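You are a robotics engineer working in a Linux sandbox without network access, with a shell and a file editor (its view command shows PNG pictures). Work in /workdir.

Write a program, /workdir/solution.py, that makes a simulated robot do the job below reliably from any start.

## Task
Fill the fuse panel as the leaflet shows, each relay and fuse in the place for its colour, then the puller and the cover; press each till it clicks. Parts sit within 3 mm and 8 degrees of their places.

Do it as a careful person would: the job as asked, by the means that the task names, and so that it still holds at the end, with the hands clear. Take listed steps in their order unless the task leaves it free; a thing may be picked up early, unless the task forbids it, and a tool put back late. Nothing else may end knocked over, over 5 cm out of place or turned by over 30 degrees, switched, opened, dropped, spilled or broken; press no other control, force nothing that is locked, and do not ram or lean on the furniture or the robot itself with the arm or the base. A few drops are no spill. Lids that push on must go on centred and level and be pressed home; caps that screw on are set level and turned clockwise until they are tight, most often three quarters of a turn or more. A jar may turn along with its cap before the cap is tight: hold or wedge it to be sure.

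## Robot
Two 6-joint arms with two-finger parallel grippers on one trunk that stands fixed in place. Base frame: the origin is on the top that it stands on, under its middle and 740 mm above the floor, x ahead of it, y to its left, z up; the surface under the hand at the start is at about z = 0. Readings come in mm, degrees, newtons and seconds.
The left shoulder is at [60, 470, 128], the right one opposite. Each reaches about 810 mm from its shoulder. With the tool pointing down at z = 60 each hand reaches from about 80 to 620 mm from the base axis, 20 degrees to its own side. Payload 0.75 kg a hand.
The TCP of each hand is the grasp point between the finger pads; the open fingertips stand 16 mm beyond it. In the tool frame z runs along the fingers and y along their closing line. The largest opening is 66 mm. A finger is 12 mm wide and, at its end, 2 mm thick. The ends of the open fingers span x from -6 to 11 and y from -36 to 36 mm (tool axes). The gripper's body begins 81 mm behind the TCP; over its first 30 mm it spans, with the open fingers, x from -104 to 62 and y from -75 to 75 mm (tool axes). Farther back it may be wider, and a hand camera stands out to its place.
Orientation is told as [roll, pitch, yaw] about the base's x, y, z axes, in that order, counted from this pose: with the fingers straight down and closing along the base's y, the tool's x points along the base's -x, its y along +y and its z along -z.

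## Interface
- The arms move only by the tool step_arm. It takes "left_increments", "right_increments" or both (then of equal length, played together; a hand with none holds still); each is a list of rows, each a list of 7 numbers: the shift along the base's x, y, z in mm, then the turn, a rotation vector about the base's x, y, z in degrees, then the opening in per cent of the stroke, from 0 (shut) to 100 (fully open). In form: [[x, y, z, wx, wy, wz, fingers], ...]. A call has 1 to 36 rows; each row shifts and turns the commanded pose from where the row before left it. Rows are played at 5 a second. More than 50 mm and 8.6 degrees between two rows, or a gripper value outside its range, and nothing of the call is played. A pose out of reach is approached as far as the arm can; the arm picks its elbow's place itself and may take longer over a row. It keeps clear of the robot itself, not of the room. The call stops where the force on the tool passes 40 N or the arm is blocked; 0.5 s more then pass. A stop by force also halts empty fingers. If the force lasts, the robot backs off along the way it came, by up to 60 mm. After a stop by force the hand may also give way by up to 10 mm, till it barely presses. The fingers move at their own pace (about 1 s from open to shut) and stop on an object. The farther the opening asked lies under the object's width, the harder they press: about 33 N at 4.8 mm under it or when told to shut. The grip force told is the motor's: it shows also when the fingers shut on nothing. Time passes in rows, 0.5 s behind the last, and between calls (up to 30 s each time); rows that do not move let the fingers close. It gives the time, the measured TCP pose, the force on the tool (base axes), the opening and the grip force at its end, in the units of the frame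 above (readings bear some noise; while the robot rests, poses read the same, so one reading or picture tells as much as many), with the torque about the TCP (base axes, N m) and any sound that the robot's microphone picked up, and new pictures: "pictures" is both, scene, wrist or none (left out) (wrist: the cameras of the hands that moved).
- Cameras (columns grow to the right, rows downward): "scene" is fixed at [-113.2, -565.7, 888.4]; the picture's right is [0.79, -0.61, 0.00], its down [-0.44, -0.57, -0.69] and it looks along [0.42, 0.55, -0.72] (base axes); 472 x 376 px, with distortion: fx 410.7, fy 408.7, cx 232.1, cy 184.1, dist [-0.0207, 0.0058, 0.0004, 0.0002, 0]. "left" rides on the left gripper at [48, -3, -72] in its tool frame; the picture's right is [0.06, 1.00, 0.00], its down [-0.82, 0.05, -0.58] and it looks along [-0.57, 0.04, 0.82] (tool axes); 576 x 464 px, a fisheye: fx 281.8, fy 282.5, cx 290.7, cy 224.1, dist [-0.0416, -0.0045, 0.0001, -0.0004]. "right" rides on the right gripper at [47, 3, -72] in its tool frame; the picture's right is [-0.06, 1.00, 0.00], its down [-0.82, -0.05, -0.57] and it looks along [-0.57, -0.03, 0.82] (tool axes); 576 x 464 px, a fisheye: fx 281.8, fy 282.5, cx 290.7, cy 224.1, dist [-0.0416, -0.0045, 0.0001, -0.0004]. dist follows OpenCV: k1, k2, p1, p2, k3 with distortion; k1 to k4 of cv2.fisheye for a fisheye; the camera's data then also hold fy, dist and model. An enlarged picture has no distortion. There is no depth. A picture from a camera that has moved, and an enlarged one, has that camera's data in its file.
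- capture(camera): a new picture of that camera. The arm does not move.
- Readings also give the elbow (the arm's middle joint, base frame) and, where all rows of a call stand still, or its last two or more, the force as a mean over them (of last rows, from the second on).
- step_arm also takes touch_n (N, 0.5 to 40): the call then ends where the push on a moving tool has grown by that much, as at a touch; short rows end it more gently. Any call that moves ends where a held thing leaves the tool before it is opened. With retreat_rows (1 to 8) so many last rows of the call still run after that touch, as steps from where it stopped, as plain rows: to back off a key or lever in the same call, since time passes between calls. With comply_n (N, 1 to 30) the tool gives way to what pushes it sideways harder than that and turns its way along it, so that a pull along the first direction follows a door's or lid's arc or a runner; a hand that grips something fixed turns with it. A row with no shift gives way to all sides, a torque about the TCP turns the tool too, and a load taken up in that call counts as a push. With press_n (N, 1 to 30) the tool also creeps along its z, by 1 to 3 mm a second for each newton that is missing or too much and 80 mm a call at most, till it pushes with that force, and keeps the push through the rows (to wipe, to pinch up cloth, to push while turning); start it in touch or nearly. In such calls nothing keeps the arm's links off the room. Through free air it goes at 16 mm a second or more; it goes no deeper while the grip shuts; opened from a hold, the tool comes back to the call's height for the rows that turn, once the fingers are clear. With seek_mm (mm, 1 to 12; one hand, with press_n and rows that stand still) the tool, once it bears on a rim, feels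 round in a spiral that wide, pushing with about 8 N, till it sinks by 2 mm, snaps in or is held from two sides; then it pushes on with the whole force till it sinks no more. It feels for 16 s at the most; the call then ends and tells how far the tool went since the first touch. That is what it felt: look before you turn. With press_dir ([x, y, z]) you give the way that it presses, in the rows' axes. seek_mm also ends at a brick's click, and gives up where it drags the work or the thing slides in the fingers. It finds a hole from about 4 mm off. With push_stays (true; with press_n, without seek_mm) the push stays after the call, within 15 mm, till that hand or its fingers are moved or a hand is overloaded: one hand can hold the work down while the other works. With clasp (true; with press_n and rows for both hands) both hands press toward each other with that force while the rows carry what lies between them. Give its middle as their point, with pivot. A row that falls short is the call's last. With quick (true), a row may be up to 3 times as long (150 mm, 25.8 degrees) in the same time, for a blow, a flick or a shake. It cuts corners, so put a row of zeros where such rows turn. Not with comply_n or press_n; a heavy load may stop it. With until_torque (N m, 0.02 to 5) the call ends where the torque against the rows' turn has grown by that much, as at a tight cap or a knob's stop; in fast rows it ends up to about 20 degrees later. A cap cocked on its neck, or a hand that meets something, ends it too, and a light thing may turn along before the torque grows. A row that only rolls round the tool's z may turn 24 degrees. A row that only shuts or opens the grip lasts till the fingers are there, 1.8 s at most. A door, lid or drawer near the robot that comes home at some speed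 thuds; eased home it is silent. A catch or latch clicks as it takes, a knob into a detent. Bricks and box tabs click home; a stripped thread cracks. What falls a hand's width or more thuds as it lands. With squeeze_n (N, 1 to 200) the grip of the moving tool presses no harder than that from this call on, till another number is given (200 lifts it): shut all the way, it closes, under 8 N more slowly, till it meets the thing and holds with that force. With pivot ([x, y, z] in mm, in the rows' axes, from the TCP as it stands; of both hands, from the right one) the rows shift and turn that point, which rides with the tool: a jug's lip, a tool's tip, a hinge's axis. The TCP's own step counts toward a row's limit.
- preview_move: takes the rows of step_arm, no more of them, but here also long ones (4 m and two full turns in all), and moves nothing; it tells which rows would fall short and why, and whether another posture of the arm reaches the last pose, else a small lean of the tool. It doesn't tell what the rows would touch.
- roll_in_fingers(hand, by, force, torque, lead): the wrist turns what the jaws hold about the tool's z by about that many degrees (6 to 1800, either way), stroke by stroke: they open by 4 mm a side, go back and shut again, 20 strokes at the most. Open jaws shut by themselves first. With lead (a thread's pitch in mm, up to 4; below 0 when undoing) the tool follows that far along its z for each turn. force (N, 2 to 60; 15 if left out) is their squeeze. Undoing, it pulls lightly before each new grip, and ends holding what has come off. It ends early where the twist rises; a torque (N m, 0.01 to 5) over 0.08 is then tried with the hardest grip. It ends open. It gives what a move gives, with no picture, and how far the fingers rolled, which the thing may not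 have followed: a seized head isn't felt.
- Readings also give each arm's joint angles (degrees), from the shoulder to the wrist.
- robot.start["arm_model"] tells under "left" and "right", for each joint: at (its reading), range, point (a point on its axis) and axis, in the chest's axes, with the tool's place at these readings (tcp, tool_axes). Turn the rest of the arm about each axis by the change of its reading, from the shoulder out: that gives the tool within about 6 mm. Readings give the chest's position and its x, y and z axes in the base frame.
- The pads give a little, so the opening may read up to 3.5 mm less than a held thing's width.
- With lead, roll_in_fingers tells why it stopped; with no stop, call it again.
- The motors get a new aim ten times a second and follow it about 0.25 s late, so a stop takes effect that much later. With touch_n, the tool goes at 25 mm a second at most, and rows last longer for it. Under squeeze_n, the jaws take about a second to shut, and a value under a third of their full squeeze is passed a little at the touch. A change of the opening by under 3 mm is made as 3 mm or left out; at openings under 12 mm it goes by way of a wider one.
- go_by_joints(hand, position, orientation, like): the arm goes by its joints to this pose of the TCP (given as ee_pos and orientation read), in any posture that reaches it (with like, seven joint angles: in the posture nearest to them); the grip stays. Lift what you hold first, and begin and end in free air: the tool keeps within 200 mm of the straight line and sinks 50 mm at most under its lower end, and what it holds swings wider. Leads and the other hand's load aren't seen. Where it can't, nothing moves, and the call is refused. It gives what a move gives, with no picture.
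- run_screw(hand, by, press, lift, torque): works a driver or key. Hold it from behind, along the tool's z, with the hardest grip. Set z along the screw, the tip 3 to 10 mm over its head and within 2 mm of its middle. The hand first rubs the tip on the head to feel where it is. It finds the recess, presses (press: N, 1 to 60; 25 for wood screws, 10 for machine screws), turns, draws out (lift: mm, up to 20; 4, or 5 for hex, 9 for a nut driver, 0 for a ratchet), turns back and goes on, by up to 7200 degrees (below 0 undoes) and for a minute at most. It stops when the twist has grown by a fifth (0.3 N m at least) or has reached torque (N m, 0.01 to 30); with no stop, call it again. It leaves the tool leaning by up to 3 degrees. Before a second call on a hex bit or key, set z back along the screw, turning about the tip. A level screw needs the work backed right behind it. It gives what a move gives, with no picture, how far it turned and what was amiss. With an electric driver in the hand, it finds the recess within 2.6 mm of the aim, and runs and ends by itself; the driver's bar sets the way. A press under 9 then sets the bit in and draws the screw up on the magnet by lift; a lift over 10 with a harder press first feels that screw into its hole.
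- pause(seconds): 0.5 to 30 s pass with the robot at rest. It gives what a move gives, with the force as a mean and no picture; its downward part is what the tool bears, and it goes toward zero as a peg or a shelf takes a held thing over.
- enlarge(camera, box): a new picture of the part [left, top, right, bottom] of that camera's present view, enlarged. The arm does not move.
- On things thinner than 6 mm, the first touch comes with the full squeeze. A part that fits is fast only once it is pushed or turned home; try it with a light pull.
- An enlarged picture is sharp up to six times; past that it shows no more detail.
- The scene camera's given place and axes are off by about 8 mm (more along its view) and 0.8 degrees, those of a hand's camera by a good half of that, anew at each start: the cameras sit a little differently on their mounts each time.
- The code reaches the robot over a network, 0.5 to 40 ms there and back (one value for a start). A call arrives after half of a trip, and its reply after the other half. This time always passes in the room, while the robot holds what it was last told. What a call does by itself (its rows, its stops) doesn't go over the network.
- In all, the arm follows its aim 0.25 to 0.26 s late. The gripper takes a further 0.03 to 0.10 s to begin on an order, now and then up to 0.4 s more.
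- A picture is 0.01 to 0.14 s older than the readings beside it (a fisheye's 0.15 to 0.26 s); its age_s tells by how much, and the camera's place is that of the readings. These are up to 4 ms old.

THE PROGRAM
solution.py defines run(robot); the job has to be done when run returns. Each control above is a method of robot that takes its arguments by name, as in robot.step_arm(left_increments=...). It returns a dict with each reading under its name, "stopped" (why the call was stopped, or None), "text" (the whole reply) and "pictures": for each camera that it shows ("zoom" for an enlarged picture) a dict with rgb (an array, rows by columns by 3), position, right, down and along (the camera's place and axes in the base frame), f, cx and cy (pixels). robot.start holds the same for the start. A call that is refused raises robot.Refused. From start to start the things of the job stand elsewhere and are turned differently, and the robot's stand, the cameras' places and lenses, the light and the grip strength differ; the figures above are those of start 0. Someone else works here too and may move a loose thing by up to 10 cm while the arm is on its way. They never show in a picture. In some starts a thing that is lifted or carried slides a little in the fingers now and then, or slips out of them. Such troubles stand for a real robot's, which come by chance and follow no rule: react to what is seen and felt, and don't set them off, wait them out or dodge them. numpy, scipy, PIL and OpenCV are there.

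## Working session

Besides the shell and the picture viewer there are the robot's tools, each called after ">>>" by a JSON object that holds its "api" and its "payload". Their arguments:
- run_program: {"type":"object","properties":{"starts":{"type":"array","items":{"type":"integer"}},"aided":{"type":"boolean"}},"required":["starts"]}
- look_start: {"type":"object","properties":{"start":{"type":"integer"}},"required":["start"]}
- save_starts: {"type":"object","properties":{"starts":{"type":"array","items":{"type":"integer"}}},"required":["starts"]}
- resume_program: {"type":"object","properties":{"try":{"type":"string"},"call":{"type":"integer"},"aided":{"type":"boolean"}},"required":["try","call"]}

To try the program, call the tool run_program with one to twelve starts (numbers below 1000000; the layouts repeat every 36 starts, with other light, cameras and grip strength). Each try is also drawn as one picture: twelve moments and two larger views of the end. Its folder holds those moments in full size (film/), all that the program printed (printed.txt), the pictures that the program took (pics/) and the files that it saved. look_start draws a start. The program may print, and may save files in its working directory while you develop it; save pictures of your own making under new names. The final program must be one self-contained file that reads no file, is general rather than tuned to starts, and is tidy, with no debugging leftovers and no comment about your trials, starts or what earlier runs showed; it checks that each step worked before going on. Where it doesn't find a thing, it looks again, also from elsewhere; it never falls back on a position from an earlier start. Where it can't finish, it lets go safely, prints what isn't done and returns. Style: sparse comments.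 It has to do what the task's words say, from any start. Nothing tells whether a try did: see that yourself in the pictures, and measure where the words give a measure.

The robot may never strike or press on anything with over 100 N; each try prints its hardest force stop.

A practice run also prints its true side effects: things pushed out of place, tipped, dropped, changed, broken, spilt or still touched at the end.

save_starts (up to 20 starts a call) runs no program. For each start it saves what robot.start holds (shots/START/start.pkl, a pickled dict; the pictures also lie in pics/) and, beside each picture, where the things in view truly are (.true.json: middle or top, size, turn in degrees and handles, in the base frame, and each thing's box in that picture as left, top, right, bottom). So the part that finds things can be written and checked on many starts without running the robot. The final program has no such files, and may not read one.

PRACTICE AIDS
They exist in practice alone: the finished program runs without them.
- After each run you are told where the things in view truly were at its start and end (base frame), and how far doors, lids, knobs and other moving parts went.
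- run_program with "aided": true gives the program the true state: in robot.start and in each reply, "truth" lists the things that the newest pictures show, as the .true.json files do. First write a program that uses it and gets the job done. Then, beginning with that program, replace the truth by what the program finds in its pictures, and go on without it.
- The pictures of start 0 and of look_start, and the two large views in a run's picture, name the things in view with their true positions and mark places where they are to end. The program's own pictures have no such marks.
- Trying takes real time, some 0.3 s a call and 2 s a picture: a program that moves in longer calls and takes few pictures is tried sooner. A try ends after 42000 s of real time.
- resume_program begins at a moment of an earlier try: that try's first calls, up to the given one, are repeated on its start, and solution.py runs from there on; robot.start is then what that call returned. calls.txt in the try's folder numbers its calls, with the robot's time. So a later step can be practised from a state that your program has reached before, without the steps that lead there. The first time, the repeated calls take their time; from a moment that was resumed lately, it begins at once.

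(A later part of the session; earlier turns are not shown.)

```bash
cd /workdir && cat src/75_grasp.py; cat tools/trace.py tools/rec.py tools/build.sh
```

```text
# ---------------------------------------------------------------- grasps

TIP = np.array([3.1, 0, 16])  # between the fingertips, in the tool's axes
CONTACT = TIP - [0, 0, 5]
PAD = np.array([TIP + [x, 0, -z] for x in (-4, 0, 4) for z in np.arange(0.5, 10)])
TIP_POINTS = FINGER_POINTS[FINGER_POINTS[:, 2] > -32]
DEPTH = {'cube': 11, 'slim': 10, 'fuse': 12, 'puller': 12, 'cover': 14}  # of a grip from the top
SYMMETRIES = {kind: (0,) if kind in KEYED else (0, 180) for kind in HEIGHT}
HOVER = 50


def poses(r, p):
    out = np.zeros(np.broadcast_shapes(r.shape[:-2], p.shape[:-1]) + (4, 4))
    out[..., :3, :3], out[..., :3, 3], out[..., 3, 3] = r, p, 1
    return out


def gripped_box(kind, axis):
    return HANDLE if kind == 'cover' else BODY[kind] - [[0, 0, BLADE * (axis == 2)], [0, 0, 0]]


class Hold:
    """A thing between an arm's fingers; at is its pose in the tool's frame."""

    def __init__(self, arm, thing, at):
        self.arm, self.thing, self.kind, self.at, self.origin = arm, thing, thing.kind, at, None

    def axis(self):
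        return np.abs(self.at[1, :3]).argmax()

    def width(self):
        return np.ptp(gripped_box(self.kind, self.axis())[:, self.axis()])

    def points(self):
        return np.concatenate([block_points(self.at, b) for b in self.thing.shape.boxes])

    def pose(self):
        return self.arm.true() @ self.at

    def release(self):
        """The opening that just lets go."""
        return max(self.width() + 4, 13)


def grips(thing):
    """Tool poses in the thing's frame that come from above: closing axis, square pose, skewed pose, cost."""
    kind, top = thing.kind, HEIGHT[thing.kind]
    middles = [(axis, [0, 0, z], cost) for axis in ((1,) if kind == 'cover' else (0, 1))
               for z, cost in ((top - DEPTH[kind] + 5, 0.3), (top / 2, 0.2), (6.5, 0))[:1 if kind == 'cover' else 3]]
    if BLADES.get(kind):
        middles += [(2, [x, 0, (top - BLADE) / 2], 3) for x in ((-8.15, 8.15) if kind == 'fuse' else (0,))]
    skews = [(0, 0)] + [(yaw, roll) for yaw in (0, -15, 15) for roll in (0, -10, 10, -20, 20) if (yaw or roll) and kind in BODY]
    for (axis, middle, cost), angle, flip in itertools.product(middles, range(0, 360, 10), (1, -1)):
        y = flip * np.eye(3)[axis]
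        z = about(axis, angle * DEG) @ np.eye(3)[axis - 1]
        square_on = np.c_[np.cross(y, z), y, z]
        for yaw, roll in skews if thing.at[2, :3] @ z < -0.45 else ():
            r = square_on @ about(2, yaw * DEG) @ about(0, roll * DEG)
            tilt = lean(thing.at[:3, :3] @ r[:, 2], -EZ)
            if tilt < 52:
                yield (axis, *(pose(m, middle - m @ CONTACT) for m in (square_on, r)),
                       cost + 0.03 * tilt + 0.08 * abs(yaw) + 0.1 * abs(roll))


def contact_share(kind, axis, grip):
    """How much of the worse pad meets its face."""
    b, shares = gripped_box(kind, axis), []
    pad, way = carried(grip, PAD), grip[:, None, :3, 1]
    for face in b[:, axis]:
        met = pad + way * ((face - pad[..., axis]) / way[..., axis])[..., None]
        shares.append(((met > b[0] - 0.01) & (met < b[1] + 0.01)).all(-1).mean(-1))
    return np.minimum(*shares)


def free_grasps(thing, relief):
    """For each grip, the best depth and opening among the things around: square pose, skewed pose, opening, cost."""
    axis, square_on, skewed, cost = map(np.array, zip(*grips(thing)))
    way = np.abs(skewed[:, :3, 1])
    along = way[np.arange(len(way)), axis]
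    width = np.array([np.ptp(gripped_box(thing.kind, k)[:, k]) for k in range(3)])[axis] / along + 14 * np.sqrt(1 - along.clip(0, 1) ** 2)
    best = [np.zeros(len(axis)), width, np.full(len(axis), np.inf)]
    for margin, penalty in ((5, 0), (3, 0.5), (2, 1.5), (1, 3)):
        tools, back = thing.at @ skewed, np.zeros(len(axis))
        apart_by = tools[:, None, :3, 1] * (width / 2 + margin)[:, None, None]
        points = np.concatenate([carried(tools, TIP_POINTS * [1, s, 1]) + s * apart_by for s in (1, -1)], 1)
        for _ in range(3):
            short = 0.7 - relief.gap(points - back[:, None, None] * tools[:, None, :3, 2], min(margin, 4))
            back += np.clip(short, 0, 20) / -tools[:, 2, 2]
        grip, share = skewed @ poses(np.eye(3), -back[:, None] * EZ), np.zeros(len(axis))
        for k in set(axis):
            share[axis == k] = contact_share(thing.kind, k, grip[axis == k])
        total = np.where((short < 0.2) & (share > 0.15), cost + penalty + 5 * ramp(share, 0.6, 0.15), np.inf)
        best = np.where(total < best[2], [back, width + 2 * margin, total], best)
    back = poses(np.eye(3), -best[0][:, None] * EZ)
    return square_on @ back, skewed @ back, best[1], best[2]


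def tightness(room):
    return np.where(room > 1, 3 * ramp(room, 9, 1), np.inf)


def seating(hold, seat, relief):
    """How an arm can put what it holds into its seat: cost, and the hold the right way round."""
    options = []
    for angle in SYMMETRIES[hold.kind]:
        at = hold.at @ turn(EZ, angle)
        tool = seat @ inv(at)
        room = min(hold.arm.room(tool), hold.arm.room(shift(z=40) @ tool) + 2)
        clear = min(relief.gap(apply(tool, finger_points(hold.release()))), relief.gap(apply(tool, PALM_POINTS), 6) - 5)
        tilt = lean(tool[:3, 2], -EZ)
        fits = tilt < 32 and clear > -1 and hold.axis() < 2 and inv(at)[2, 3] - TIP[2] < HEIGHT[hold.kind] - 4
        options.append((tightness(room) + 0.05 * tilt + 0.003 * lean(tool[:3, 0], -EX) if fits else np.inf, at))
    return min(options, key=lambda option: option[0])


def hands_gap(relative, openings):
    """The room between two hands, the second standing at this pose in the frame of the first."""
    gaps = []
    for at, mine, theirs in ((relative, *openings), (inv(relative), *openings[::-1])):
        points = apply(at, hand_points(theirs))
        gaps += [(points @ planes[:, :3].T + planes[:, 3]).max(1).min()
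                 for planes in finger_solids(mine) + [box_planes(b + [[-3], [3]]) for b in PALM]]
    return min(gaps)


MEETINGS = np.array(list(itertools.product((170, 210, 260, 320), (-40, 0, 40), (120, 170), (-20, 0, 20), (-30, -15, 0, 15, 30),
                                           range(-180, 180, 15))), float)  # x, y, z, yaw, roll, pitch


def meeting(hold, taker, seat, relief):
    """Where the other hand can take a part over by its top: cost, the part's pose, and that hand's hold."""
    giver, give, best = hold.arm, inv(hold.at), (np.inf, None, None)
    for x in (EX, -EX) if hold.axis() == 0 else (EY, -EY) if hold.axis() == 1 else ():
        r = axes(-EZ, x)
        take = pose(r, [0, 0, HEIGHT[hold.kind] - DEPTH[hold.kind]] - r @ TIP)
        taken = Hold(taker, hold.thing, inv(take))
        after = seating(taken, seat, relief)[0]
        if after == np.inf or min(hands_gap(hold.at @ take @ shift(z=-back), (hold.width(), taken.width() + 10)) for back in (0, 15, 30)) < 1:
            continue
        left, right = (give[:3, 2], take[:3, 2])[::1 if giver.hand == 'left' else -1]
        frame = axes(right - left, left + right + 1e-3 * give[:3, 1])
        yaw, roll, pitch = MEETINGS[:, 3:].T * DEG
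        places = poses(about(2, yaw) @ about(0, roll) @ about(1, pitch) @ axes(EY, -EZ) @ frame.T, MEETINGS[:, :3])
        room = np.min([arm.room(places @ grip @ shift(z=-back)) + back / 25
                       for arm, grip in ((giver, give), (taker, take)) for back in (0, 70)], 0)
        cost = after + tightness(room - 1) + np.abs(MEETINGS - [190, 0, 120, 0, 0, 0]) @ [0.006, 0.003, 0.004, 0.005, 0.005, 0.006]
        for k in np.argsort(cost)[:20]:
            points = np.concatenate([apply(places[k] @ grip, hand_points(50)) for grip in (give, take)])
            if cost[k] < best[0] and relief.gap(points, 12) > 25:
                best = cost[k], places[k], taken
    return best


def setting_down(hold, nexts, relief):
    """A free place to lay a part for one of these arms to take it from its side: cost and the tool's pose."""
    size = size_of(hold.kind)
    cells = grid(0)[::4, ::4].reshape(-1, 3)
    cells = cells[(cells[:, 0] > 110) & (cells[:, 0] < 480) & (np.abs(cells[:, 1]) < 340)]
    room = np.max([np.min([arm.room(poses(DOWN, cells + [0, 0, z])) for z in (15, 70)], 0) for arm in nexts], 0)
    price = tightness(room - 4) + np.linalg.norm(cells - [190, 0, 0], axis=1) / 200
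    price += sum(cost * (relief.under(cells, margin) > 0) for margin, cost in ((26, 1e3), (34, 2), (42, 1), (52, 0.4)))
    cells, price = cells[np.argsort(price)[:40]], np.sort(price)[:40]
    lying = [r for r in QUARTER_TURNS if r[2, 2] == 0 and np.abs(r[2]) @ size < size.min() + 3 and r[0, 2] > 0]
    r = (about(2, np.arange(0, 360, 15) * DEG)[:, None] @ lying).reshape(-1, 3, 3)
    tools = poses(r, np.abs(r[:, 2]) @ size[:, None] / 2 * EZ) @ shift(*-BODY[hold.kind].mean(0)) @ inv(hold.at)
    drop = np.maximum(0.7 - carried(tools, hand_points(hold.width() + 8))[..., 2].min(1), 0)
    tilt = lean(tools[:, :3, 2], -EZ)
    tools = poses(np.eye(3), cells[:, None] + drop[:, None] * EZ) @ tools
    room = np.minimum(hold.arm.room(tools), hold.arm.room(shift(z=HOVER) @ tools))
    cost = price[:, None] + tightness(room) + np.where((tilt < 60) & (drop < 14), 0.02 * tilt + 0.2 * drop, np.inf)
    for k in np.argsort(cost, None)[:30]:
        tool = tools.reshape(-1, 4, 4)[k]
        if cost.flat[k] < 100 and relief.gap(apply(tool, PALM_POINTS), 8) > 6:
            return cost.flat[k], tool
    return np.inf, None


def next_step(hold, other, seat, relief):
    """The best thing to do with what a hand holds: cost, name of the step, its plan. Without a seat, it is put aside."""
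    arms, steps = (hold.arm, other), []
    if seat is not None:
        cost, at = seating(hold, seat, relief)
        steps.append((cost, 'seat', at))
    if seat is not None and hold.kind in BODY and steps[0][0] > 1:
        cost, *plan = meeting(hold, other, seat, relief)
        steps.append((cost + 1, 'hand over', plan))
    if hold.kind in BODY and min([step[0] for step in steps], default=np.inf) > 5.5:
        givers = [arm for arm, inserter in zip(arms, arms[::-1])
                  if seat is None or inserter.room(upright(*seat[:3, 3] + [0, 0, 60])) > 2]
        cost, tool = setting_down(hold, givers or arms, relief)
        steps.append((cost + 5.5 * (seat is not None), 'set down', tool))
    return min(steps, key=lambda step: step[0])


def best_grasp(thing, arms, seat, relief, shunned=()):
    """The best way to take a thing for what is to come: the hold, the tool's pose in the thing's frame, the opening."""
    square_on, skewed, openings, cost = free_grasps(thing, relief)
    tools, best, known = thing.at @ skewed, (np.inf, None), {}
    rooms = [np.min([arm.room(t) for t in (tools, tools @ shift(z=-HOVER), shift(z=35) @ tools)], 0) for arm in arms]
    costs = cost + tightness(np.array(rooms))
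    for tried in shunned:
        costs += 2.5 * (np.einsum('nij,ij->n', tools[:, :3, :3], tried[:3, :3]) > 2.9)
    for n, k in zip(*np.unravel_index(np.argsort(costs, None), costs.shape)):
        if costs[n, k] >= best[0] or len(known) > 60:
            break
        way = tools[k] @ np.array([shift(z=-back) for back in (0, 10, 25, HOVER)])
        if relief.gap(carried(way, finger_points(openings[k])), 1).min() < -0.5 or relief.gap(carried(way, PALM_POINTS), 6).min() < 4:
            continue
        hold, key = Hold(arms[n], thing, inv(square_on[k])), (n, *np.rint(square_on[k, :3] * [9, 9, 9, 0.3]).ravel())
        if key not in known:
            known[key] = next_step(hold, arms[1 - n], seat, relief)[0]
        if costs[n, k] + known[key] < best[0]:
            best = costs[n, k] + known[key], (hold, skewed[k], openings[k])
    return best


# ---- development tracing
np.set_printoptions(precision=1, suppress=True, linewidth=200)
_T = dict(robot=None, k=0, f=None, fits=[])
def tw(t): return twist(t) * [1, 1, 1, 1 / DEG, 1 / DEG, 1 / DEG]
def log(*a):
    print('[%d]' % _T['robot'].n, *a, file=_T['f'], flush=True)
def _snap(view, fits, name):
    im = cv2.cvtColor(view.rgb, cv2.COLOR_RGB2BGR).copy()
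    for f in fits:
        if hasattr(f, 'seen'):
            for u, g in zip(f.seen['u'], f.seen['good']): cv2.circle(im, tuple(np.rint(u * 16).astype(int)), 12, (0, 255, 0) if g else (255, 0, 255), -1, cv2.LINE_AA, 4)
    cv2.putText(im, '%d %s' % (_T['robot'].n, name), (4, 18), 0, .6, (0, 255, 255), 1, cv2.LINE_AA)
    cv2.imwrite('t%04d_%s.jpg' % (_T['robot'].n, name.split()[0]), im)
_fit_init = Fit.__init__
def _fit(self, shape, guess, cov, views, *a, **k):
    _fit_init(self, shape, guess, cov, views, *a, **k)
    import sys
    who = sys._getframe(1).f_code.co_name
    if who in ('pick', 'look_in_hand', 'hand_over', 'sight', 'examine', 'pullers', 'check_seat') and len(views) == 1 and _T['f']:
        log('    fit', who, views[0].arm.hand, '%.2f n%d' % (self.share, self.count), tw(inv(guess) @ self.at)); _snap(views[0], [self], '%s %.2f' % (who, self.share))
Fit.__init__ = _fit
def _wrap(cls, name, before=None, after=None):
    f = getattr(cls, name)
    def g(self, *a, **k):
        if before: before(self, *a, **k)
        try: r = f(self, *a, **k)
        except Trouble as e:
            if name in ('bring', 'locate'): log('TROUBLE', e)
            raise
        if after: after(self, r, *a, **k)
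        return r
    setattr(cls, name, g)
def _things(L): return ' '.join('%s%s%s%.2f' % (t.colour, '' if t.sure else '?', t.middle().round().astype(int).tolist(), t.merit) for t in L)
def _save(self, *a, **k):
    lens = [a.lens for a in self.arms]
    _pickle.dump(dict(scene=self.scene, arms=self.arms, sights=self.sights, surveys=self.surveys, reply={k: v for k, v in self.body.reply.items() if k != 'pictures'}, n=_T['robot'].n), open('state%02d.pkl' % len(self.scene.seated), 'wb'))
Scene.__getstate__ = lambda s: dict(s.__dict__, ground=s.ground.astype(np.uint16), outside=s.outside.z.astype(np.uint8))
def _sets(s, d): s.__dict__.update(d); s.ground = s.ground.astype(np.float32); s.outside = Relief([], s.outside.astype(np.float32))
Scene.__setstate__ = _sets
_wrap(Fitter, 'install', lambda s, *a: log('INSTALL', len(s.scene.seated), a, 't=%.0f real=%.0f wait=%.0f' % (s.body.reply['clock'], _time.time() - _T['robot'].t0, _T['robot'].spent)))
_wrap(Fitter, 'bring'); _wrap(Fitter, 'locate')
_wrap(Explorer, 'survey', None, lambda s, r: log('survey', len(s.sights), tw(s.scene.panel.at), [a.offsets / DEG for a in s.arms], 'carriers', [c.at[:2, 3] for c in s.scene.carriers], 'cover', s.scene.cover and tw(s.scene.cover.at), _things(s.scene.loose)))
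_wrap(Explorer, 'examine', lambda s, t: log('  examine', _things([t])))
def _upd(s, r, close, wide):
    L = [t for t in s.loose if t.fresh or not t.sure and t.merit == 0.3]; log('    seen', _things(L))
    _snap(close, [Fit(t.shape, t.at, spread(.01, .01), [close], searches=0) for t in L], 'close')
_wrap(Scene, 'update', None, _upd)
_wrap(Fitter, 'pick', lambda s, t, h, g, o: log('  pick', _things([t]), h.arm.hand, 'axis', h.axis(), 'open+%.0f' % (o - h.width()), 'tilt %.0f skew %.0f' % (lean((t.at @ g)[:3, 2], -EZ), np.linalg.norm(tw(h.at @ g)[3:]))))
_wrap(Fitter, 'hand_over', lambda s, p, t: log('  hand over at', p[:3, 3]))
_wrap(Fitter, 'set_down', lambda s, t: log('  set down', t[:3, 3]))
def _plug(s, seat): _T['seat'] = seat; _T['hold'] = s.hold; log('  plug in', s.hold.arm.hand, 'axis', s.hold.axis(), 'depth %.1f' % (HEIGHT[s.hold.kind] - apply(inv(s.hold.at), TIP)[2]), 'yaw %.0f' % lean((seat @ inv(s.hold.at))[:3, 0], -EX))
_wrap(Fitter, 'plug_in', _plug, lambda s, r, *a: log('  plugged', r))
_wrap(Fitter, 'press_home', lambda s, *a: log('  press home'))
_wrap(Fitter, 'recover', lambda s: log('  recover'))
_wrap(Body, 'push', None, lambda s, r, arm, q, F: log('    push', F, tw(inv(_T['seat']) @ _T['hold'].pose()), arm.force, s.heard, r or ''))
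_wrap(Body, 'line_up', None, lambda s, r, *a, **k: log('    line_up', r[:3]))
_wrap(Body, 'grip', None, lambda s, r, arm, o, **k: log('    grip', arm.hand, '%.1f' % o, arm.opening, s.reply[arm.hand + '_grip_force'], arm.force) if o == 0 else None)
_wrap(Body, 'send', None, lambda s, r, *a, **k: r and log('    STOPPED', r))
_st = stripe_turn
def stripe_turn(*a):
    r = _st(*a); log('    stripe', r[0], '%.2f' % r[1]); return r
_run = run
def run(robot):
    _T['robot'] = robot = Recorder(robot); _T['f'] = open('trace.txt', 'w')
    try: _run(robot)
    finally: log('END real=%.0f' % (_time.time() - robot.t0))


# ---- development recorder
import pickle as _pickle, time as _time
class Recorder:
    def __init__(s, robot):
        s._r, s.start, s.Refused, s.log, s.t0 = robot, robot.start, robot.Refused, [], _time.time()
        s.f = open('log.pks', 'wb'); _pickle.dump(dict(name='start', reply=s.start), s.f); s.n = 0; s.tag = None; s.spent = 0
    def __getattr__(s, name):
        if name.startswith('_'): raise AttributeError(name)
        def call(**kw):
            t = _time.time(); r = getattr(s._r, name)(**kw); s.n += 1; s.spent += _time.time() - t
            _pickle.dump(dict(name=name, kw=kw, reply=r, tag=s.tag, n=s.n), s.f); s.f.flush(); s.tag = None
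            return r
        return call
#!/bin/bash
# build.sh [extra files]: src -> solution.py (+ dev extras)
cd /workdir && cat src/[0-9]*.py "$@" > solution.py && python3 -c "import ast;ast.parse(open('/workdir/solution.py').read())" && wc -l solution.py
```

```bash
cd /workdir && cat src/20_fit.py src/50_scene.py
```

```text
# ---------------------------------------------------------------- pictures and shape fitting

class View:
    """A picture with its lens, and the pose at which the camera is believed to have stood."""

    def __init__(self, picture, at=None, gain=1.0):
        self.rgb = picture['rgb']
        self.f = np.array([picture['f'], picture.get('fy', picture['f'])], float)
        self.c = np.array([picture['cx'], picture['cy']], float) - 0.5
        self.k = picture['dist'] if picture.get('model') == 'fisheye' else None
        u, _, vt = np.linalg.svd(np.c_[picture['right'], picture['down'], picture['along']])
        self.told = pose(u @ vt, picture['position'])
        self.at = self.told if at is None else at
        self.size = np.array(self.rgb.shape[1::-1])
        self.smooth = cv2.GaussianBlur((self.rgb * gain).astype(np.float32), (0, 0), 0.7)

    def tones(self):
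        """Hue, saturation and value, with light and glare evened out by the look of the bench nearby."""
        small = cv2.resize(self.smooth, None, fx=1 / 6, fy=1 / 6, interpolation=cv2.INTER_AREA)
        hue, sat, value = hsv(small)
        wood = ((hue > 24) & (hue < 55) & (sat > 0.32) & (sat < 0.58) & (value > 0.3))[..., None].astype(np.float32)
        sums = cv2.GaussianBlur(np.concatenate([small * wood, wood], -1), (0, 0), self.f[0] / 48)
        gain = (BENCH * (sums[..., 3:] + 0.02) / (sums[..., :3] + 0.02 * BENCH)).astype(np.float32)
        return hsv(self.smooth * cv2.resize(gain, tuple(self.size)))

    def bend(self, angle):
        a2, k = angle * angle, self.k
        return 1 + a2 * (k[0] + a2 * (k[1] + a2 * (k[2] + a2 * k[3])))

    def project(self, points):
        v = apply(inv(self.at), points)
        if self.k is None:
            return v[..., :2] / np.maximum(v[..., 2:], 1e-3) * self.f + self.c
        r = np.hypot(v[..., 0], v[..., 1]) + 1e-9
        angle = np.minimum(np.arctan2(r, v[..., 2]), 1.5)
        return v[..., :2] * (angle * self.bend(angle) / r)[..., None] * self.f + self.c

    def rays(self, pixels):
        m = (np.asarray(pixels, float) - self.c) / self.f
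        if self.k is None:
            v = unit(np.concatenate([m, np.ones_like(m[..., :1])], -1))
        else:
            angle = r = np.hypot(m[..., 0], m[..., 1]) + 1e-9
            for _ in range(5):
                angle = r / self.bend(angle)
            v = np.concatenate([m * (np.sin(angle) / r)[..., None], np.cos(angle)[..., None]], -1)
        return v @ self.at[:3, :3].T

    def ground(self, pixels, z=0.0):
        v = self.rays(pixels)
        return self.at[:3, 3] + v * (z - self.at[2, 3]) / np.minimum(v[..., 2:], -1e-3)

    def holds(self, pixels, margin=3):
        ok = ((pixels >= margin) & (pixels <= self.size - 1 - margin)).all(-1)
        if self.k is not None:
            ok &= np.linalg.norm(pixels - self.c, axis=-1) < self.size[0] / 2 - 8 - margin
        return ok

    def sample(self, image, pixels):
        grid = pixels.reshape(len(pixels), -1, 2).astype(np.float32)
        values = cv2.remap(image, grid, None, cv2.INTER_LINEAR, borderMode=cv2.BORDER_REPLICATE)
        return values.reshape(pixels.shape[:-1] + image.shape[2:])


def box(x, y, z):
    """Lower and upper corner; each span is (from, to), or a width about zero."""
    return np.array([(-s / 2, s / 2) if np.isscalar(s) else sorted(s) for s in (x, y, z)], float).T


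def corners(b):
    return np.array(list(itertools.product(*b.T)))


def box_planes(b):
    return np.r_[np.c_[-np.eye(3), b[0]], np.c_[np.eye(3), -b[1]]]


def placed(t, solids):
    """Convex solids are arrays of planes (normal, offset), negative inside."""
    back = inv(t)
    return [planes @ back for planes in solids]


def hidden(points, eye, solids):
    out = np.zeros(len(points), bool)
    for planes in solids:
        start = points @ planes[:, :3].T + planes[:, 3]
        slope = planes[:, :3] @ eye + planes[:, 3] - start
        at = -start / np.where(np.abs(slope) < 1e-9, 1e-9, slope)
        enter = np.where(slope < 0, at, 0).max(1)
        out |= np.maximum(enter, 0) < np.minimum(np.where(slope < 0, 1, at).min(1), 1)
    return out


class Shape:
    """Boxes, and points along those edges that show in pictures."""

    def __init__(self):
        self.boxes, self.solids, self.points = [], [], np.zeros((0, 15))

    def line(self, a, b, n1, n2, step, radius=0.0, weight=1.0, bright=0):
        """An edge between faces n1 and n2; bright tells whether face n1 is the lighter side."""
        a, b = np.asarray(a, float), np.asarray(b, float)
        length = np.linalg.norm(b - a)
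        n = max(1, round(length / step))
        end = min(0.3, (radius + 0.4) / length)
        s = end + (1 - 2 * end) * (np.arange(n) + 0.5) / n
        rest = np.r_[(b - a) / length, n1, n2, radius, weight, bright]
        self.points = np.r_[self.points, np.c_[a + s[:, None] * (b - a), np.tile(rest, (n, 1))]]

    def add(self, b, step=0.0, radius=0.0, weight=1.0, bright=0, rim=None, sides=True, foot=True):
        """A box; with a step also its edges: the upper rim, the upright sides, the foot."""
        self.boxes.append(b)
        self.solids.append(box_planes(b + [[0.1 + 0.3 * radius], [-0.1 - 0.3 * radius]]))
        if not step:
            return
        for (i, j, k), si, sj in itertools.product(((2, 0, 1), (2, 1, 0), (0, 1, 2)), (0, 1), (0, 1)):
            if (i == 0 and not sides) or (i == 2 and si == 0 and not foot) or (i == 2 and si == 1 and rim is False):
                continue
            ends = b.copy()
            ends[:, i], ends[:, j] = b[si, i], b[sj, j]
            n1, n2 = np.eye(3)[i] * (2 * si - 1), np.eye(3)[j] * (2 * sj - 1)
            self.line(*ends, n1, n2, step, radius, weight, bright if i == 2 and si else 0)

    def mark(self, x, y, z, step, weight=1.0, bright=1):
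        """A rectangle printed on a face that looks along z."""
        ring = np.array([[x[0], y[0], z], [x[1], y[0], z], [x[1], y[1], z], [x[0], y[1], z]])
        for a, b in zip(ring, np.roll(ring, -1, 0)):
            self.line(a, b, EZ, unit(unit(np.cross(b - a, EZ)) * 0.01 + EZ), step, 0, weight, bright)

    def outline(self, eye):
        """The edge points that face the eye, their directions, outward sides, weights and row numbers."""
        p, t, n1, n2, (radius, weight, bright) = *np.split(self.points[:, :12], 4, 1), self.points[:, 12:].T
        sight = unit(eye - p)
        f1, f2 = (sight * n1).sum(1), (sight * n2).sum(1)
        crease = np.minimum(f1, f2) > 0.08
        out = unit(np.cross(t, sight))
        away = np.where(crease[:, None], n2 - n1, n1 + n2)
        out *= np.sign((out * away).sum(1))[:, None]
        p = p + radius[:, None] * (np.where(crease[:, None], unit(n1 + n2), out) - n1 - n2)
        weight = weight * np.where(crease & (radius > 0), 0.5, 1)
        keep = (np.maximum(f1, f2) > 0.08) & (np.abs((sight * t).sum(1)) < 0.97)
        keep = np.flatnonzero(keep)
        keep = keep[~hidden(p[keep], eye, self.solids)]
        return p[keep], t[keep], out[keep], weight[keep], (bright * (f1 > 0.08))[keep], keep


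def edge_profiles(shape, at, view, screens, reach):
    """For each visible edge point: edge strength across it, and how a twist of the shape moves it (px)."""
    eye = view.at[:3, 3]
    p, t, out, weight, bright, index = shape.outline(apply(inv(at), eye))
    world = apply(at, p)
    u = view.project(world)
    keep = view.holds(u) & ~hidden(world, eye, screens)
    p, t, out, weight, bright, index, world, u = (a[keep] for a in (p, t, out, weight, bright, index, world, u))
    if len(p) < 4:
        return None
    slope = np.stack([view.project(world + 0.05 * at[:3, i]) - u for i in range(3)], -1) / 0.05
    along = unit(np.einsum('nij,nj->ni', slope, t))
    normal = along[:, ::-1] * [1, -1]
    normal *= np.sign(np.einsum('ni,nij,nj->n', normal, slope, out))[:, None]
    pull = np.einsum('ni,nij->nj', normal, slope)
    offsets = np.arange(-2 * reach - 2, 2 * reach + 2.1) / 2
    line = u[:, None] + offsets[None, :, None] * normal[:, None]
    colour = sum(view.sample(view.smooth, line + s * along[:, None]) for s in (-2, -1, 0, 1, 2)) / 5
    step = (colour[:, :-4] - colour[:, 4:]) / (cv2.blur(colour, (25, 1))[:, 2:-2] + 25)
    strength = np.linalg.norm(step, axis=-1) * np.where(bright[:, None] * step.sum(-1) < 0, 0.1, 1)
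    strength *= view.holds(line[:, 2:-2], 1)
    return dict(strength=strength, jac=np.c_[pull, np.cross(p, pull)], weight=weight, u=u, normal=normal,
                index=index)


def ridges(strength, floor):
    """Sub-pixel offsets of the local maxima, and how much each counts as an edge."""
    a, b, c = strength[:, :-2], strength[:, 1:-1], strength[:, 2:]
    peak = (b > a) & (b >= c) & (b > floor)
    offset = np.arange(b.shape[1]) - (b.shape[1] - 1) / 2 + np.clip((c - a) / (4 * b - 2 * a - 2 * c + 1e-9), -.5, .5)
    return offset / 2, np.where(peak, b / (b + 4 * floor), 0)


def search(strength, jac, weight, cov, offset, floor, rng):
    """The twist that lays most points on edges, by sampling from cov and narrowing down."""
    worth = ridges(strength, floor)[1].astype(np.float32)
    middle, rows = (worth.shape[1] - 1) / 2, np.arange(len(worth))[None] * (worth.shape[1] + 2)
    info, mean = np.linalg.inv(cov), -offset
    for count in (3000, 1200, 800, 600, 600):
        width = np.clip(0.25 * np.median(np.sqrt(np.einsum('ni,ij,nj->n', jac, cov, jac))), 0.8, 4)
        soft = np.zeros_like(worth)
        for s in range(-int(4 * width), int(4 * width) + 1):
            moved = np.roll(np.pad(worth, ((0, 0), (20, 20))), s, 1)[:, 20:-20]
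            soft = np.maximum(soft, moved * np.float32(np.exp(-(s / 2 / width) ** 2 / 2)))
        soft = np.pad(soft, ((0, 0), (1, 1))).ravel()
        d = mean + rng.standard_normal((count, 6)) @ np.linalg.cholesky(cov).T
        cols = np.clip(np.rint(2 * d @ jac.T + middle).astype(int), -1, worth.shape[1]) + 1
        score = soft[rows + cols] @ weight / weight.sum()
        score -= 0.002 * np.einsum('ni,ij,nj->n', d + offset, info, d + offset)
        best = d[np.argsort(-score)[:25]]
        mean = best[:5].mean(0)
        cov = 0.8 * (best - mean).T @ (best - mean) / len(best) + 0.05 * cov
    return mean


class Fit:
    """Moves a shape from a guess, uncertain by cov in its own frame, onto the edges in the views."""

    def __init__(self, shape, guess, cov, views, screens=(), floor=0.04, searches=2):
        rng = np.random.default_rng(0)
        self.at, self.share, self.count, self.support, self.score, self.cov = guess, 0.0, 0, -np.inf, 0.0, cov
        info = np.linalg.inv(cov)
        for stage in range(searches + 4):
            offset = twist(inv(guess) @ self.at)
            reach = 5
            if stage < searches:
                scale = 1 if stage == 0 else 0.12
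                seen = self.profiles(shape, views, screens, 1)
                if seen is None:
                    return
                sway = np.sqrt(np.einsum('ni,ij,nj->n', seen['jac'], cov * scale, seen['jac']))
                reach = int(np.clip(2.5 * np.percentile(sway, 80), 6, 70))
            seen = self.profiles(shape, views, screens, reach)
            if seen is None:
                return
            strength, jac, weight = seen['strength'], seen['jac'], seen['weight']
            if stage < searches:
                few = slice(None, None, 1 + len(jac) // 400)
                d = search(strength[few], jac[few], weight[few], cov * scale, offset * (stage == 0), floor, rng)
            else:
                where, worth = ridges(strength, floor)
                d, rows = np.zeros(6), np.arange(len(jac))
                for width in ((2.5, 2, 1.5) if stage == searches else (1.2, 0.9, 0.7)):
                    gap = where - (jac @ d)[:, None]
                    pick = np.argmax(worth * np.exp(-(gap / (1.5 * width)) ** 2 / 2), 1)
                    miss, found = gap[rows, pick], worth[rows, pick]
                    w = weight * found / (1 + (miss / width) ** 2) ** 2
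                    normal = jac.T * w @ jac + info
                    d = d + np.linalg.solve(normal, jac.T @ (w * miss) - info @ (offset + d))
                good = (np.abs(miss) < 1.2) & (found > 0)
                self.share, self.count = weight[good].sum() / weight.sum(), int(good.sum())
                self.score = (weight * found * np.exp(-miss ** 2 / 2)).sum() / weight.sum()
                self.support = (self.score - 0.2) * weight.sum()
                self.cov, self.seen = np.linalg.inv(normal), dict(seen, miss=miss, good=good, w=w)
            self.at = self.at @ from_twist(d)

    def profiles(self, shape, views, screens, reach):
        parts = [edge_profiles(shape, self.at, view, screens, reach) for view in views]
        parts = [dict(p, view=np.full(len(p['u']), i)) for i, p in enumerate(parts) if p]
        return {key: np.concatenate([p[key] for p in parts]) for key in parts[0]} if parts else None




# ---------------------------------------------------------------- colours

BENCH = np.array([172.0, 138.0, 95.0])
HUES = {  # hue, its tolerance, least saturation; with the picture balanced on the bench's colour
    'red': (357, 13, 0.25), 'yellow': (56, 13, 0.25), 'green': (128, 26, 0.18),
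    'teal': (180, 18, 0.3), 'blue': (218, 16, 0.45), 'purple': (275, 25, 0.22)}


def hsv(rgb):
    return cv2.cvtColor(np.asarray(rgb, np.float32) / 255, cv2.COLOR_RGB2HSV).transpose(2, 0, 1)


def bench_gain(rgb):
    hue, sat, value = hsv(rgb)
    wood = (hue > 15) & (hue < 48) & (sat > 0.3) & (sat < 0.7) & (value > 0.25)
    return BENCH / np.median(rgb[wood], 0) if wood.mean() > 0.02 else np.ones(3)


def ramp(x, low, high):
    return np.clip((x - low) / (high - low), 0, 1)


def likeness(view, colour):
    """From 0 to 1 for each pixel."""
    hue, sat, value = view.tones
    if colour == 'wood':
        return ramp(np.abs(hue - 35), 12, 9) * ramp(sat * value, 0.13, 0.17) * ramp(np.abs(sat - 0.48), 0.23, 0.18) * ramp(value, 0.26, 0.32)
    if colour == 'black':
        return ramp(value, 0.52, 0.44) * ramp(sat * value, 0.11, 0.07)
    if colour == 'grey':
        return ramp(value, 0.28, 0.38) * ramp(sat, 0.22, 0.14)
    if colour == 'white':
        return ramp(value, 0.55, 0.65) * ramp(sat, 0.28, 0.2)
    if colour == 'orange':
        hue = hue - 14 * np.maximum(ramp(sat, 0.6, 1), (view.rgb[..., 0] > 250) * ramp(sat, 0.5, 0.56) * (hue > 24))
        return ramp(hue, 6, 10) * ramp(hue, 30, 27) * ramp(sat, 0.25, 0.35) * ramp(value, 0.2, 0.3)
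    centre, tolerance, least = HUES[colour]
    off = np.abs((hue - centre + 180) % 360 - 180)
    return ramp(off, 1.3 * tolerance, 0.8 * tolerance) * ramp(sat, least - 0.06, least + 0.06) * ramp(value, 0.12, 0.2)


def blobs(weights, least):
    count, _, stats, centres = cv2.connectedComponentsWithStats((weights > 0.5).astype(np.uint8))
    return centres[1:][stats[1:, 4] >= least].reshape(-1, 2)


# ---------------------------------------------------------------- the panel as the yardstick for both arms

def align(view, points, pixels, guess, cov):
    """The pose near the guess that puts these points on these pixels, and its uncertainty."""
    at, info = guess, np.linalg.inv(cov)
    for _ in range(6):
        now = view.project(apply(at, points)).ravel()
        jac = np.array([view.project(apply(at @ from_twist(d), points)).ravel() - now for d in np.eye(6) * 1e-4]).T / 1e-4
        normal = jac.T @ jac / 4 + info
        at = at @ from_twist(np.linalg.solve(normal, jac.T @ (pixels.ravel() - now) / 4 - info @ twist(inv(guess) @ at)))
    return at, np.linalg.inv(normal)


def sway(tool, at, mm, degrees):
    """The uncertainty of a thing's pose that comes of the tool's."""
    carry = adjoint(inv(at) @ tool)
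    return carry @ spread(mm, degrees) @ carry.T


def spot_panel(view, tool):
    """A first pose of the panel, from its row of coloured labels."""
    labels = np.array([[-53, y, DECK] for kind, _, _, y in SOCKETS if kind == 'fuse'])
    pixels = {c: blobs(cv2.GaussianBlur(likeness(view, c), (0, 0), 1.2) * 1.3, 8) for c in set(FUSE_COLOURS)}
    places = {c: view.ground(p, DECK) for c, p in pixels.items()}
    best = []
    for (i, a), (j, b) in itertools.combinations(enumerate(FUSE_COLOURS), 2):
        for p, q in itertools.product(places[a], places[b]) if j - i in (2, 3, 4) else ():
            if abs(np.linalg.norm(p - q) / 22 / (j - i) - 1) < 0.25:
                gaps = [np.linalg.norm(places[c] - p - (q - p) * (k - i) / (j - i), axis=1) for k, c in enumerate(FUSE_COLOURS)]
                matches = [(k, g.argmin()) for k, g in enumerate(gaps) if len(g) and g.min() < 6]
                if len(matches) > len(best):
                    r = axes(EZ, np.cross(p - q, EZ))
                    best, guess = matches, pose(r, p - r @ labels[i])
    if len(best) < 5:
        return None
    return align(view, labels[[k for k, _ in best]], np.array([pixels[FUSE_COLOURS[k]][n] for k, n in best]),
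                 guess, sway(tool, guess, 12, 3) + spread([20, 20, 0.1], [0.1, 0.1, 5]))


def calibrate(arms, sights, panel, settled):
    """The joint offsets, and until it is settled the panel's place, that explain the sights of the panel."""
    prior = np.r_[np.tile([1, 1.2, 1.5, 2.5, 1.2, 3], 2) * DEG, np.array([200, 200, 1]) * (1e-6 if settled else 1)]
    for _ in range(3):
        normal = np.diag(prior ** -2.0)
        pull = -normal @ np.r_[arms[0].offsets, arms[1].offsets, 0, 0, 0]
        for arm, q, tool, cov in sights:
            seen, model = panel @ tool, arm.chain(q + arm.offsets)[0]
            miss = np.r_[seen[:3, 3] - model[:3, 3], rotvec(seen[:3, :3] @ model[:3, :3].T)]
            carry = adjoint(shift(*-seen[:3, 3]) @ panel)
            jac, k = np.zeros((6, 15)), 6 * arms.index(arm)
            jac[:, k:k + 6] = arm.jacobian(q + arm.offsets)
            jac[:, 12:] = -carry[:, [0, 1, 5]]
            info = np.linalg.inv(carry @ cov @ carry.T + spread(1.3, 0.35))
            normal += jac.T @ info @ jac
            pull += jac.T @ info @ miss
        d = np.linalg.solve(normal, pull)
        for k, arm in enumerate(arms):
            arm.offsets = arm.offsets + d[6 * k:6 * k + 6]
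        panel = panel @ from_twist(np.r_[d[12:14], 0, 0, 0, d[14]])
    return panel
```

```bash
cd /workdir && cat src/55_map.py; awk '/INSTALL 14/{f=1} f' runs/020_start0/trace.txt | head -50 | cut -c1-200
```

```text
# ---------------------------------------------------------------- what stands in the way

CORNER, EXTENT, CELL = np.array([-80, -740]), np.array([840, 1520]), 4
LEAFLET_SLOPE = np.tan(60 * DEG)


def wireframe(vertices, step):
    """Points along the edges of a convex solid."""
    pairs = {pair for face in ConvexHull(vertices).simplices for pair in itertools.combinations(sorted(face), 2)}
    return np.concatenate([np.linspace(vertices[i], vertices[j], int(np.linalg.norm(vertices[i] - vertices[j]) / step) + 2)
                           for i, j in sorted(pairs)])


def thinned(points, step):
    return points[np.unique(np.rint(points / step), axis=0, return_index=True)[1]]


CUBE_FRAME = wireframe(corners(box((0, 1), (0, 1), (0, 1))), 0.1)
FINGER_FRAMES = [wireframe(FINGER, 2), wireframe(KNUCKLE, 6)]
FINGER_POINTS = np.concatenate([thinned(FINGER_FRAMES[0][FINGER_FRAMES[0][:, 2] > -8], 1.5),
                                thinned(np.concatenate(FINGER_FRAMES), 6)])
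PALM_POINTS = thinned(np.concatenate([wireframe(corners(b + [[-4], [4]]), 12) for b in PALM]), 9)
PALM_POINTS = PALM_POINTS[PALM_POINTS[:, 2] > -160]


def finger_points(opening, points=FINGER_POINTS):
    return np.concatenate([(points + [0, opening / 2, 0]) * [1, side, 1] for side in (1, -1)])


def hand_points(opening):
    return np.concatenate([finger_points(opening), PALM_POINTS])


def carried(tools, points):
    """The points as each of the poses holds them."""
    tools = np.asarray(tools, np.float32)
    return np.asarray(points, np.float32) @ tools[..., :3, :3].swapaxes(-1, -2) + tools[..., None, :3, 3]


def block_points(at, b):
    return apply(at, b[0] + CUBE_FRAME * (b[1] - b[0]))


def block_solids(blocks):
    return [box_planes(b) @ inv(at) for at, b in blocks]


def silhouette(view, clouds, grow=0):
    """The pixels that convex clouds of points cover."""
    mask = np.zeros(view.rgb.shape[:2], np.uint8)
    for points in clouds:
        points = points[apply(inv(view.at), points)[:, 2] > 4]
        if len(points) > 2:
            hull = cv2.convexHull(np.clip(view.project(points) * 4, -30000, 30000).astype(np.int32))
            cv2.fillConvexPoly(mask, hull, 1, shift=2)
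    return cv2.dilate(mask, np.ones((2 * grow + 1,) * 2, np.uint8)) > 0


def shade(view, blocks, grow=0.0):
    """The pixels that boxes cover, each grown by so many mm."""
    return silhouette(view, [block_points(at, b + [[-grow], [grow]]) for at, b in blocks])


def grid(z):
    x, y = np.meshgrid(*(c + np.arange(CELL / 2, e, CELL) for c, e in zip(CORNER, EXTENT)), indexing='ij')
    return np.stack([x, y, np.full_like(x, z)], -1)


def seen_on(view, image, points):
    """The image's values at the points, zero outside it."""
    pixels = view.project(points)
    col, row = np.moveaxis(np.clip(np.rint(pixels), 0, view.size - 1).astype(int), -1, 0)
    return image[row, col] * view.holds(pixels)


def square(cells):
    return np.ones((cells, cells), np.uint8)


class Clutter:
    """Heights of unknown things: a column ends where views show the bench or a known thing behind it."""

    LEVELS = np.array([0, 12, 24, 36, 50, 65, 80, 100, 130])

    def __init__(self):
        self.clear, self.seen = np.zeros((2, len(self.LEVELS) - 1, *(EXTENT // CELL)), np.float32)

    def carve(self, view, blocks, weight=1):
        clear = (likeness(view, 'wood') > 0.5) | shade(view, blocks, 3)
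        for k, z in enumerate(self.LEVELS[:-1]):
            state = seen_on(view, view.open * (1 + clear), grid(z + 1))
            self.clear[k] += weight * (state == 2)
            self.seen[k] += weight * (state > 0)

    def beyond(self):
        """Wide areas that are not bench: the floor, the leaflets, the robot's feet."""
        strange = cv2.blur((self.clear[0] <= 0.45 * self.seen[0]).astype(np.float32), (5, 5)) > 0.4
        return cv2.morphologyEx(strange.astype(np.uint8), cv2.MORPH_OPEN, square(31)) > 0

    def heights(self, shoulders):
        """The heights of tall things and of the bench's surroundings, and the cells that these take up."""
        beyond, cells = self.beyond(), grid(0)
        x = cells[..., 0]
        leaflet = beyond & (x > 440) & (~beyond & (x > 440) & (x < 480)).any(0)
        z = self.LEVELS[np.cumprod(self.clear <= 0.26 * self.seen, 0).sum(0)].astype(np.float32)
        z = cv2.morphologyEx(z * (cv2.dilate(beyond.astype(np.uint8), square(5)) == 0), cv2.MORPH_OPEN, square(3))
        z *= cv2.dilate(cv2.erode((z >= 65).astype(np.uint8), square(5)), square(13))
        outside = cv2.erode(beyond.astype(np.uint8), square(41)) > 0
        z = np.select([leaflet, outside, beyond], [np.cumsum(leaflet, 0) * CELL * LEAFLET_SLOPE, 600, 55], z)
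        foot = np.min([np.linalg.norm((cells - p)[..., :2], axis=-1) for p in shoulders], 0)
        mast = np.linalg.norm(cells, axis=-1)
        z = np.select([foot < 75, foot < 102, foot < 125, mast < 50, (mast < 75) | (x < 20)], [200, 25, 0, 600, 0], z)
        taken = np.pad((z > 0)[1:-1, 1:-1], 1, constant_values=True) | (x < 10)
        z = cv2.dilate(z.astype(np.float32), square(3))
        return [np.kron(a, np.ones((CELL, CELL))).astype(np.float32) for a in (z, taken)]


class Relief:
    """Heights over the bench in cells of 1 mm, from boxes set on a ground."""

    def __init__(self, blocks, ground=None):
        self.z, self.widened = np.zeros(EXTENT, np.float32) if ground is None else ground.copy(), {}
        for at, b in blocks:
            ends = apply(at, corners(b))[:, :2] - CORNER
            (i0, j0), (i1, j1) = np.clip([ends.min(0), ends.max(0) + 1], 0, EXTENT).astype(int)
            x, y = np.arange(i0, i1)[:, None] + CORNER[0] + 0.5, np.arange(j0, j1) + CORNER[1] + 0.5
            low, high = -1e3, 1e3
            for a, b_, c, d in box_planes(b) @ inv(at):
                z = -(a * x + b_ * y + d) / (c if abs(c) > 1e-6 else 1e-6)
                low, high = (low, np.minimum(high, z)) if c > -1e-6 else (np.maximum(low, z), high)
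            self.z[i0:i1, j0:j1] = np.maximum(self.z[i0:i1, j0:j1], np.where(high > low, high, 0))

    def under(self, points, margin=0):
        """The greatest height within the margin of each point."""
        if margin not in self.widened:
            disc = cv2.getStructuringElement(cv2.MORPH_ELLIPSE, (2 * margin + 1,) * 2)
            self.widened[margin] = cv2.dilate(self.z, disc if margin < 8 else square(2 * margin + 1))
        i = np.clip((points[..., 0] - CORNER[0]).astype(np.int32), 0, EXTENT[0] - 1)
        j = np.clip((points[..., 1] - CORNER[1]).astype(np.int32), 0, EXTENT[1] - 1)
        return self.widened[margin][i, j]

    def gap(self, points, margin=0):
        """The least height of each cloud of points over what lies within the margin."""
        return (points[..., 2] - self.under(points, margin)).min(-1)
[776] INSTALL 14 ('cover', 'clear', 0, 0) t=1214 real=1110 wait=1059
[776]   examine clear[545, -34, 29]0.00
[778]     fit sight right 0.00 n0 [0. 0. 0. 0. 0. 0.]
[778]     fit examine right 0.40 n215 [-9.  -3.5 -1.5 -0.4  0.3  1. ]
[778]   examine clear[549, -43, 29]0.40
[780]     fit sight right 0.71 n123 [-5.5 -4.6 -2.6 -0.7  0.3  0.5]
[780]     fit examine right 0.44 n211 [ 0.7 -1.7 -0.5  0.9 -0.1  0.7]
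[780]   examine clear[550, -42, 29]0.44
[783]     fit sight left 0.00 n0 [0. 0. 0. 0. 0. 0.]
[783]     fit examine left 0.47 n231 [-2.8 -1.1  1.2 -1.1  0.2 -0.7]
[802] survey 43 [313.6 135.7  -0.   -0.   -0.    0.4] [array([ 1.4, -0.3,  0.5, -2.7,  0.8,  0.5]), array([-0.1,  0. ,  0.3,  0.7, -0.4,  2.8])] carriers [array([211.3, -90.4]), array([321.3, 351.4])]
[802]   examine clear[360, 538, 28]0.00
[804]     fit sight left 0.61 n46 [ 0.8  4.9 -7.2  0.8 -0.2  0. ]
[804]     fit examine left 0.93 n441 [-0.4  0.2  0.1  0.1 -0.5  0.1]
[804]   pick clear[360, 537, 29]0.93 left axis 1 open+10 tilt 0 skew 0
[806]     fit pick left 0.96 n181 [-0.8  0.9 -0.4  0.3 -0.5 -0.2]
[808]     line_up [0.1 0.2 1.1]
[810]     grip left 0.0 15.6 33.4 [1.3 1.1 4.5]
[812]     fit look_in_hand left 0.91 n222 [-0.7 -0.2  0.6 -0.2  0.1 -0.2]
[812]   plug in left axis 1 depth 14.6 yaw 1
[814]     fit look_in_hand left 0.85 n204 [ 0.2  1.3  0.1  1.1 -0.2 -0. ]
[815]     fit sight left 0.64 n313 [-0.3 -0.1 -0.2  0.1  0.1  0.1]
[823]     line_up [  2.3  -1.3 -31.7]
[825]     fit sight left 0.62 n308 [-0.2 -0.   0.1  0.   0.   0. ]
[831]     STOPPED did not get there
[834]     STOPPED did not get there
[835]     line_up [  1.8  -2.8 -31.4]
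[837]     fit sight left 0.65 n318 [ 0.1  0.2  0.   0.1 -0.   0. ]
[839]     STOPPED did not get there
[842]     STOPPED did not get there
[845]     STOPPED did not get there
[848]     STOPPED did not get there
[849]     line_up [  1.   -3.2 -31.5]
[851]     STOPPED did not get there
[851] TROUBLE the left hand was stopped: did not get there
[851]   recover
[853]     STOPPED did not get there
[856]     STOPPED did not get there
[857]   examine clear[688, 623, 61]0.60
[859]     STOPPED did not get there
[859] TROUBLE the left hand was stopped: did not get there
[859]   recover
[861]     STOPPED stopped in row 3 (left hand): the force on the tool passed its limit at 53 N (the readings are from after the stop); the commanded pose is now the measured one
[862]   examine clear[688, 623, 61]0.60
[864]     STOPPED left hand out of reach, approached as far as the arm can
[864] TROUBLE the left hand was stopped: left hand out of reach, approached as far as the arm can
[864]   recover
[866]     STOPPED did not get there
[868]     STOPPED left hand out of reach, approached as far as the arm can
[869]   examine clear[688, 623, 61]0.60
```

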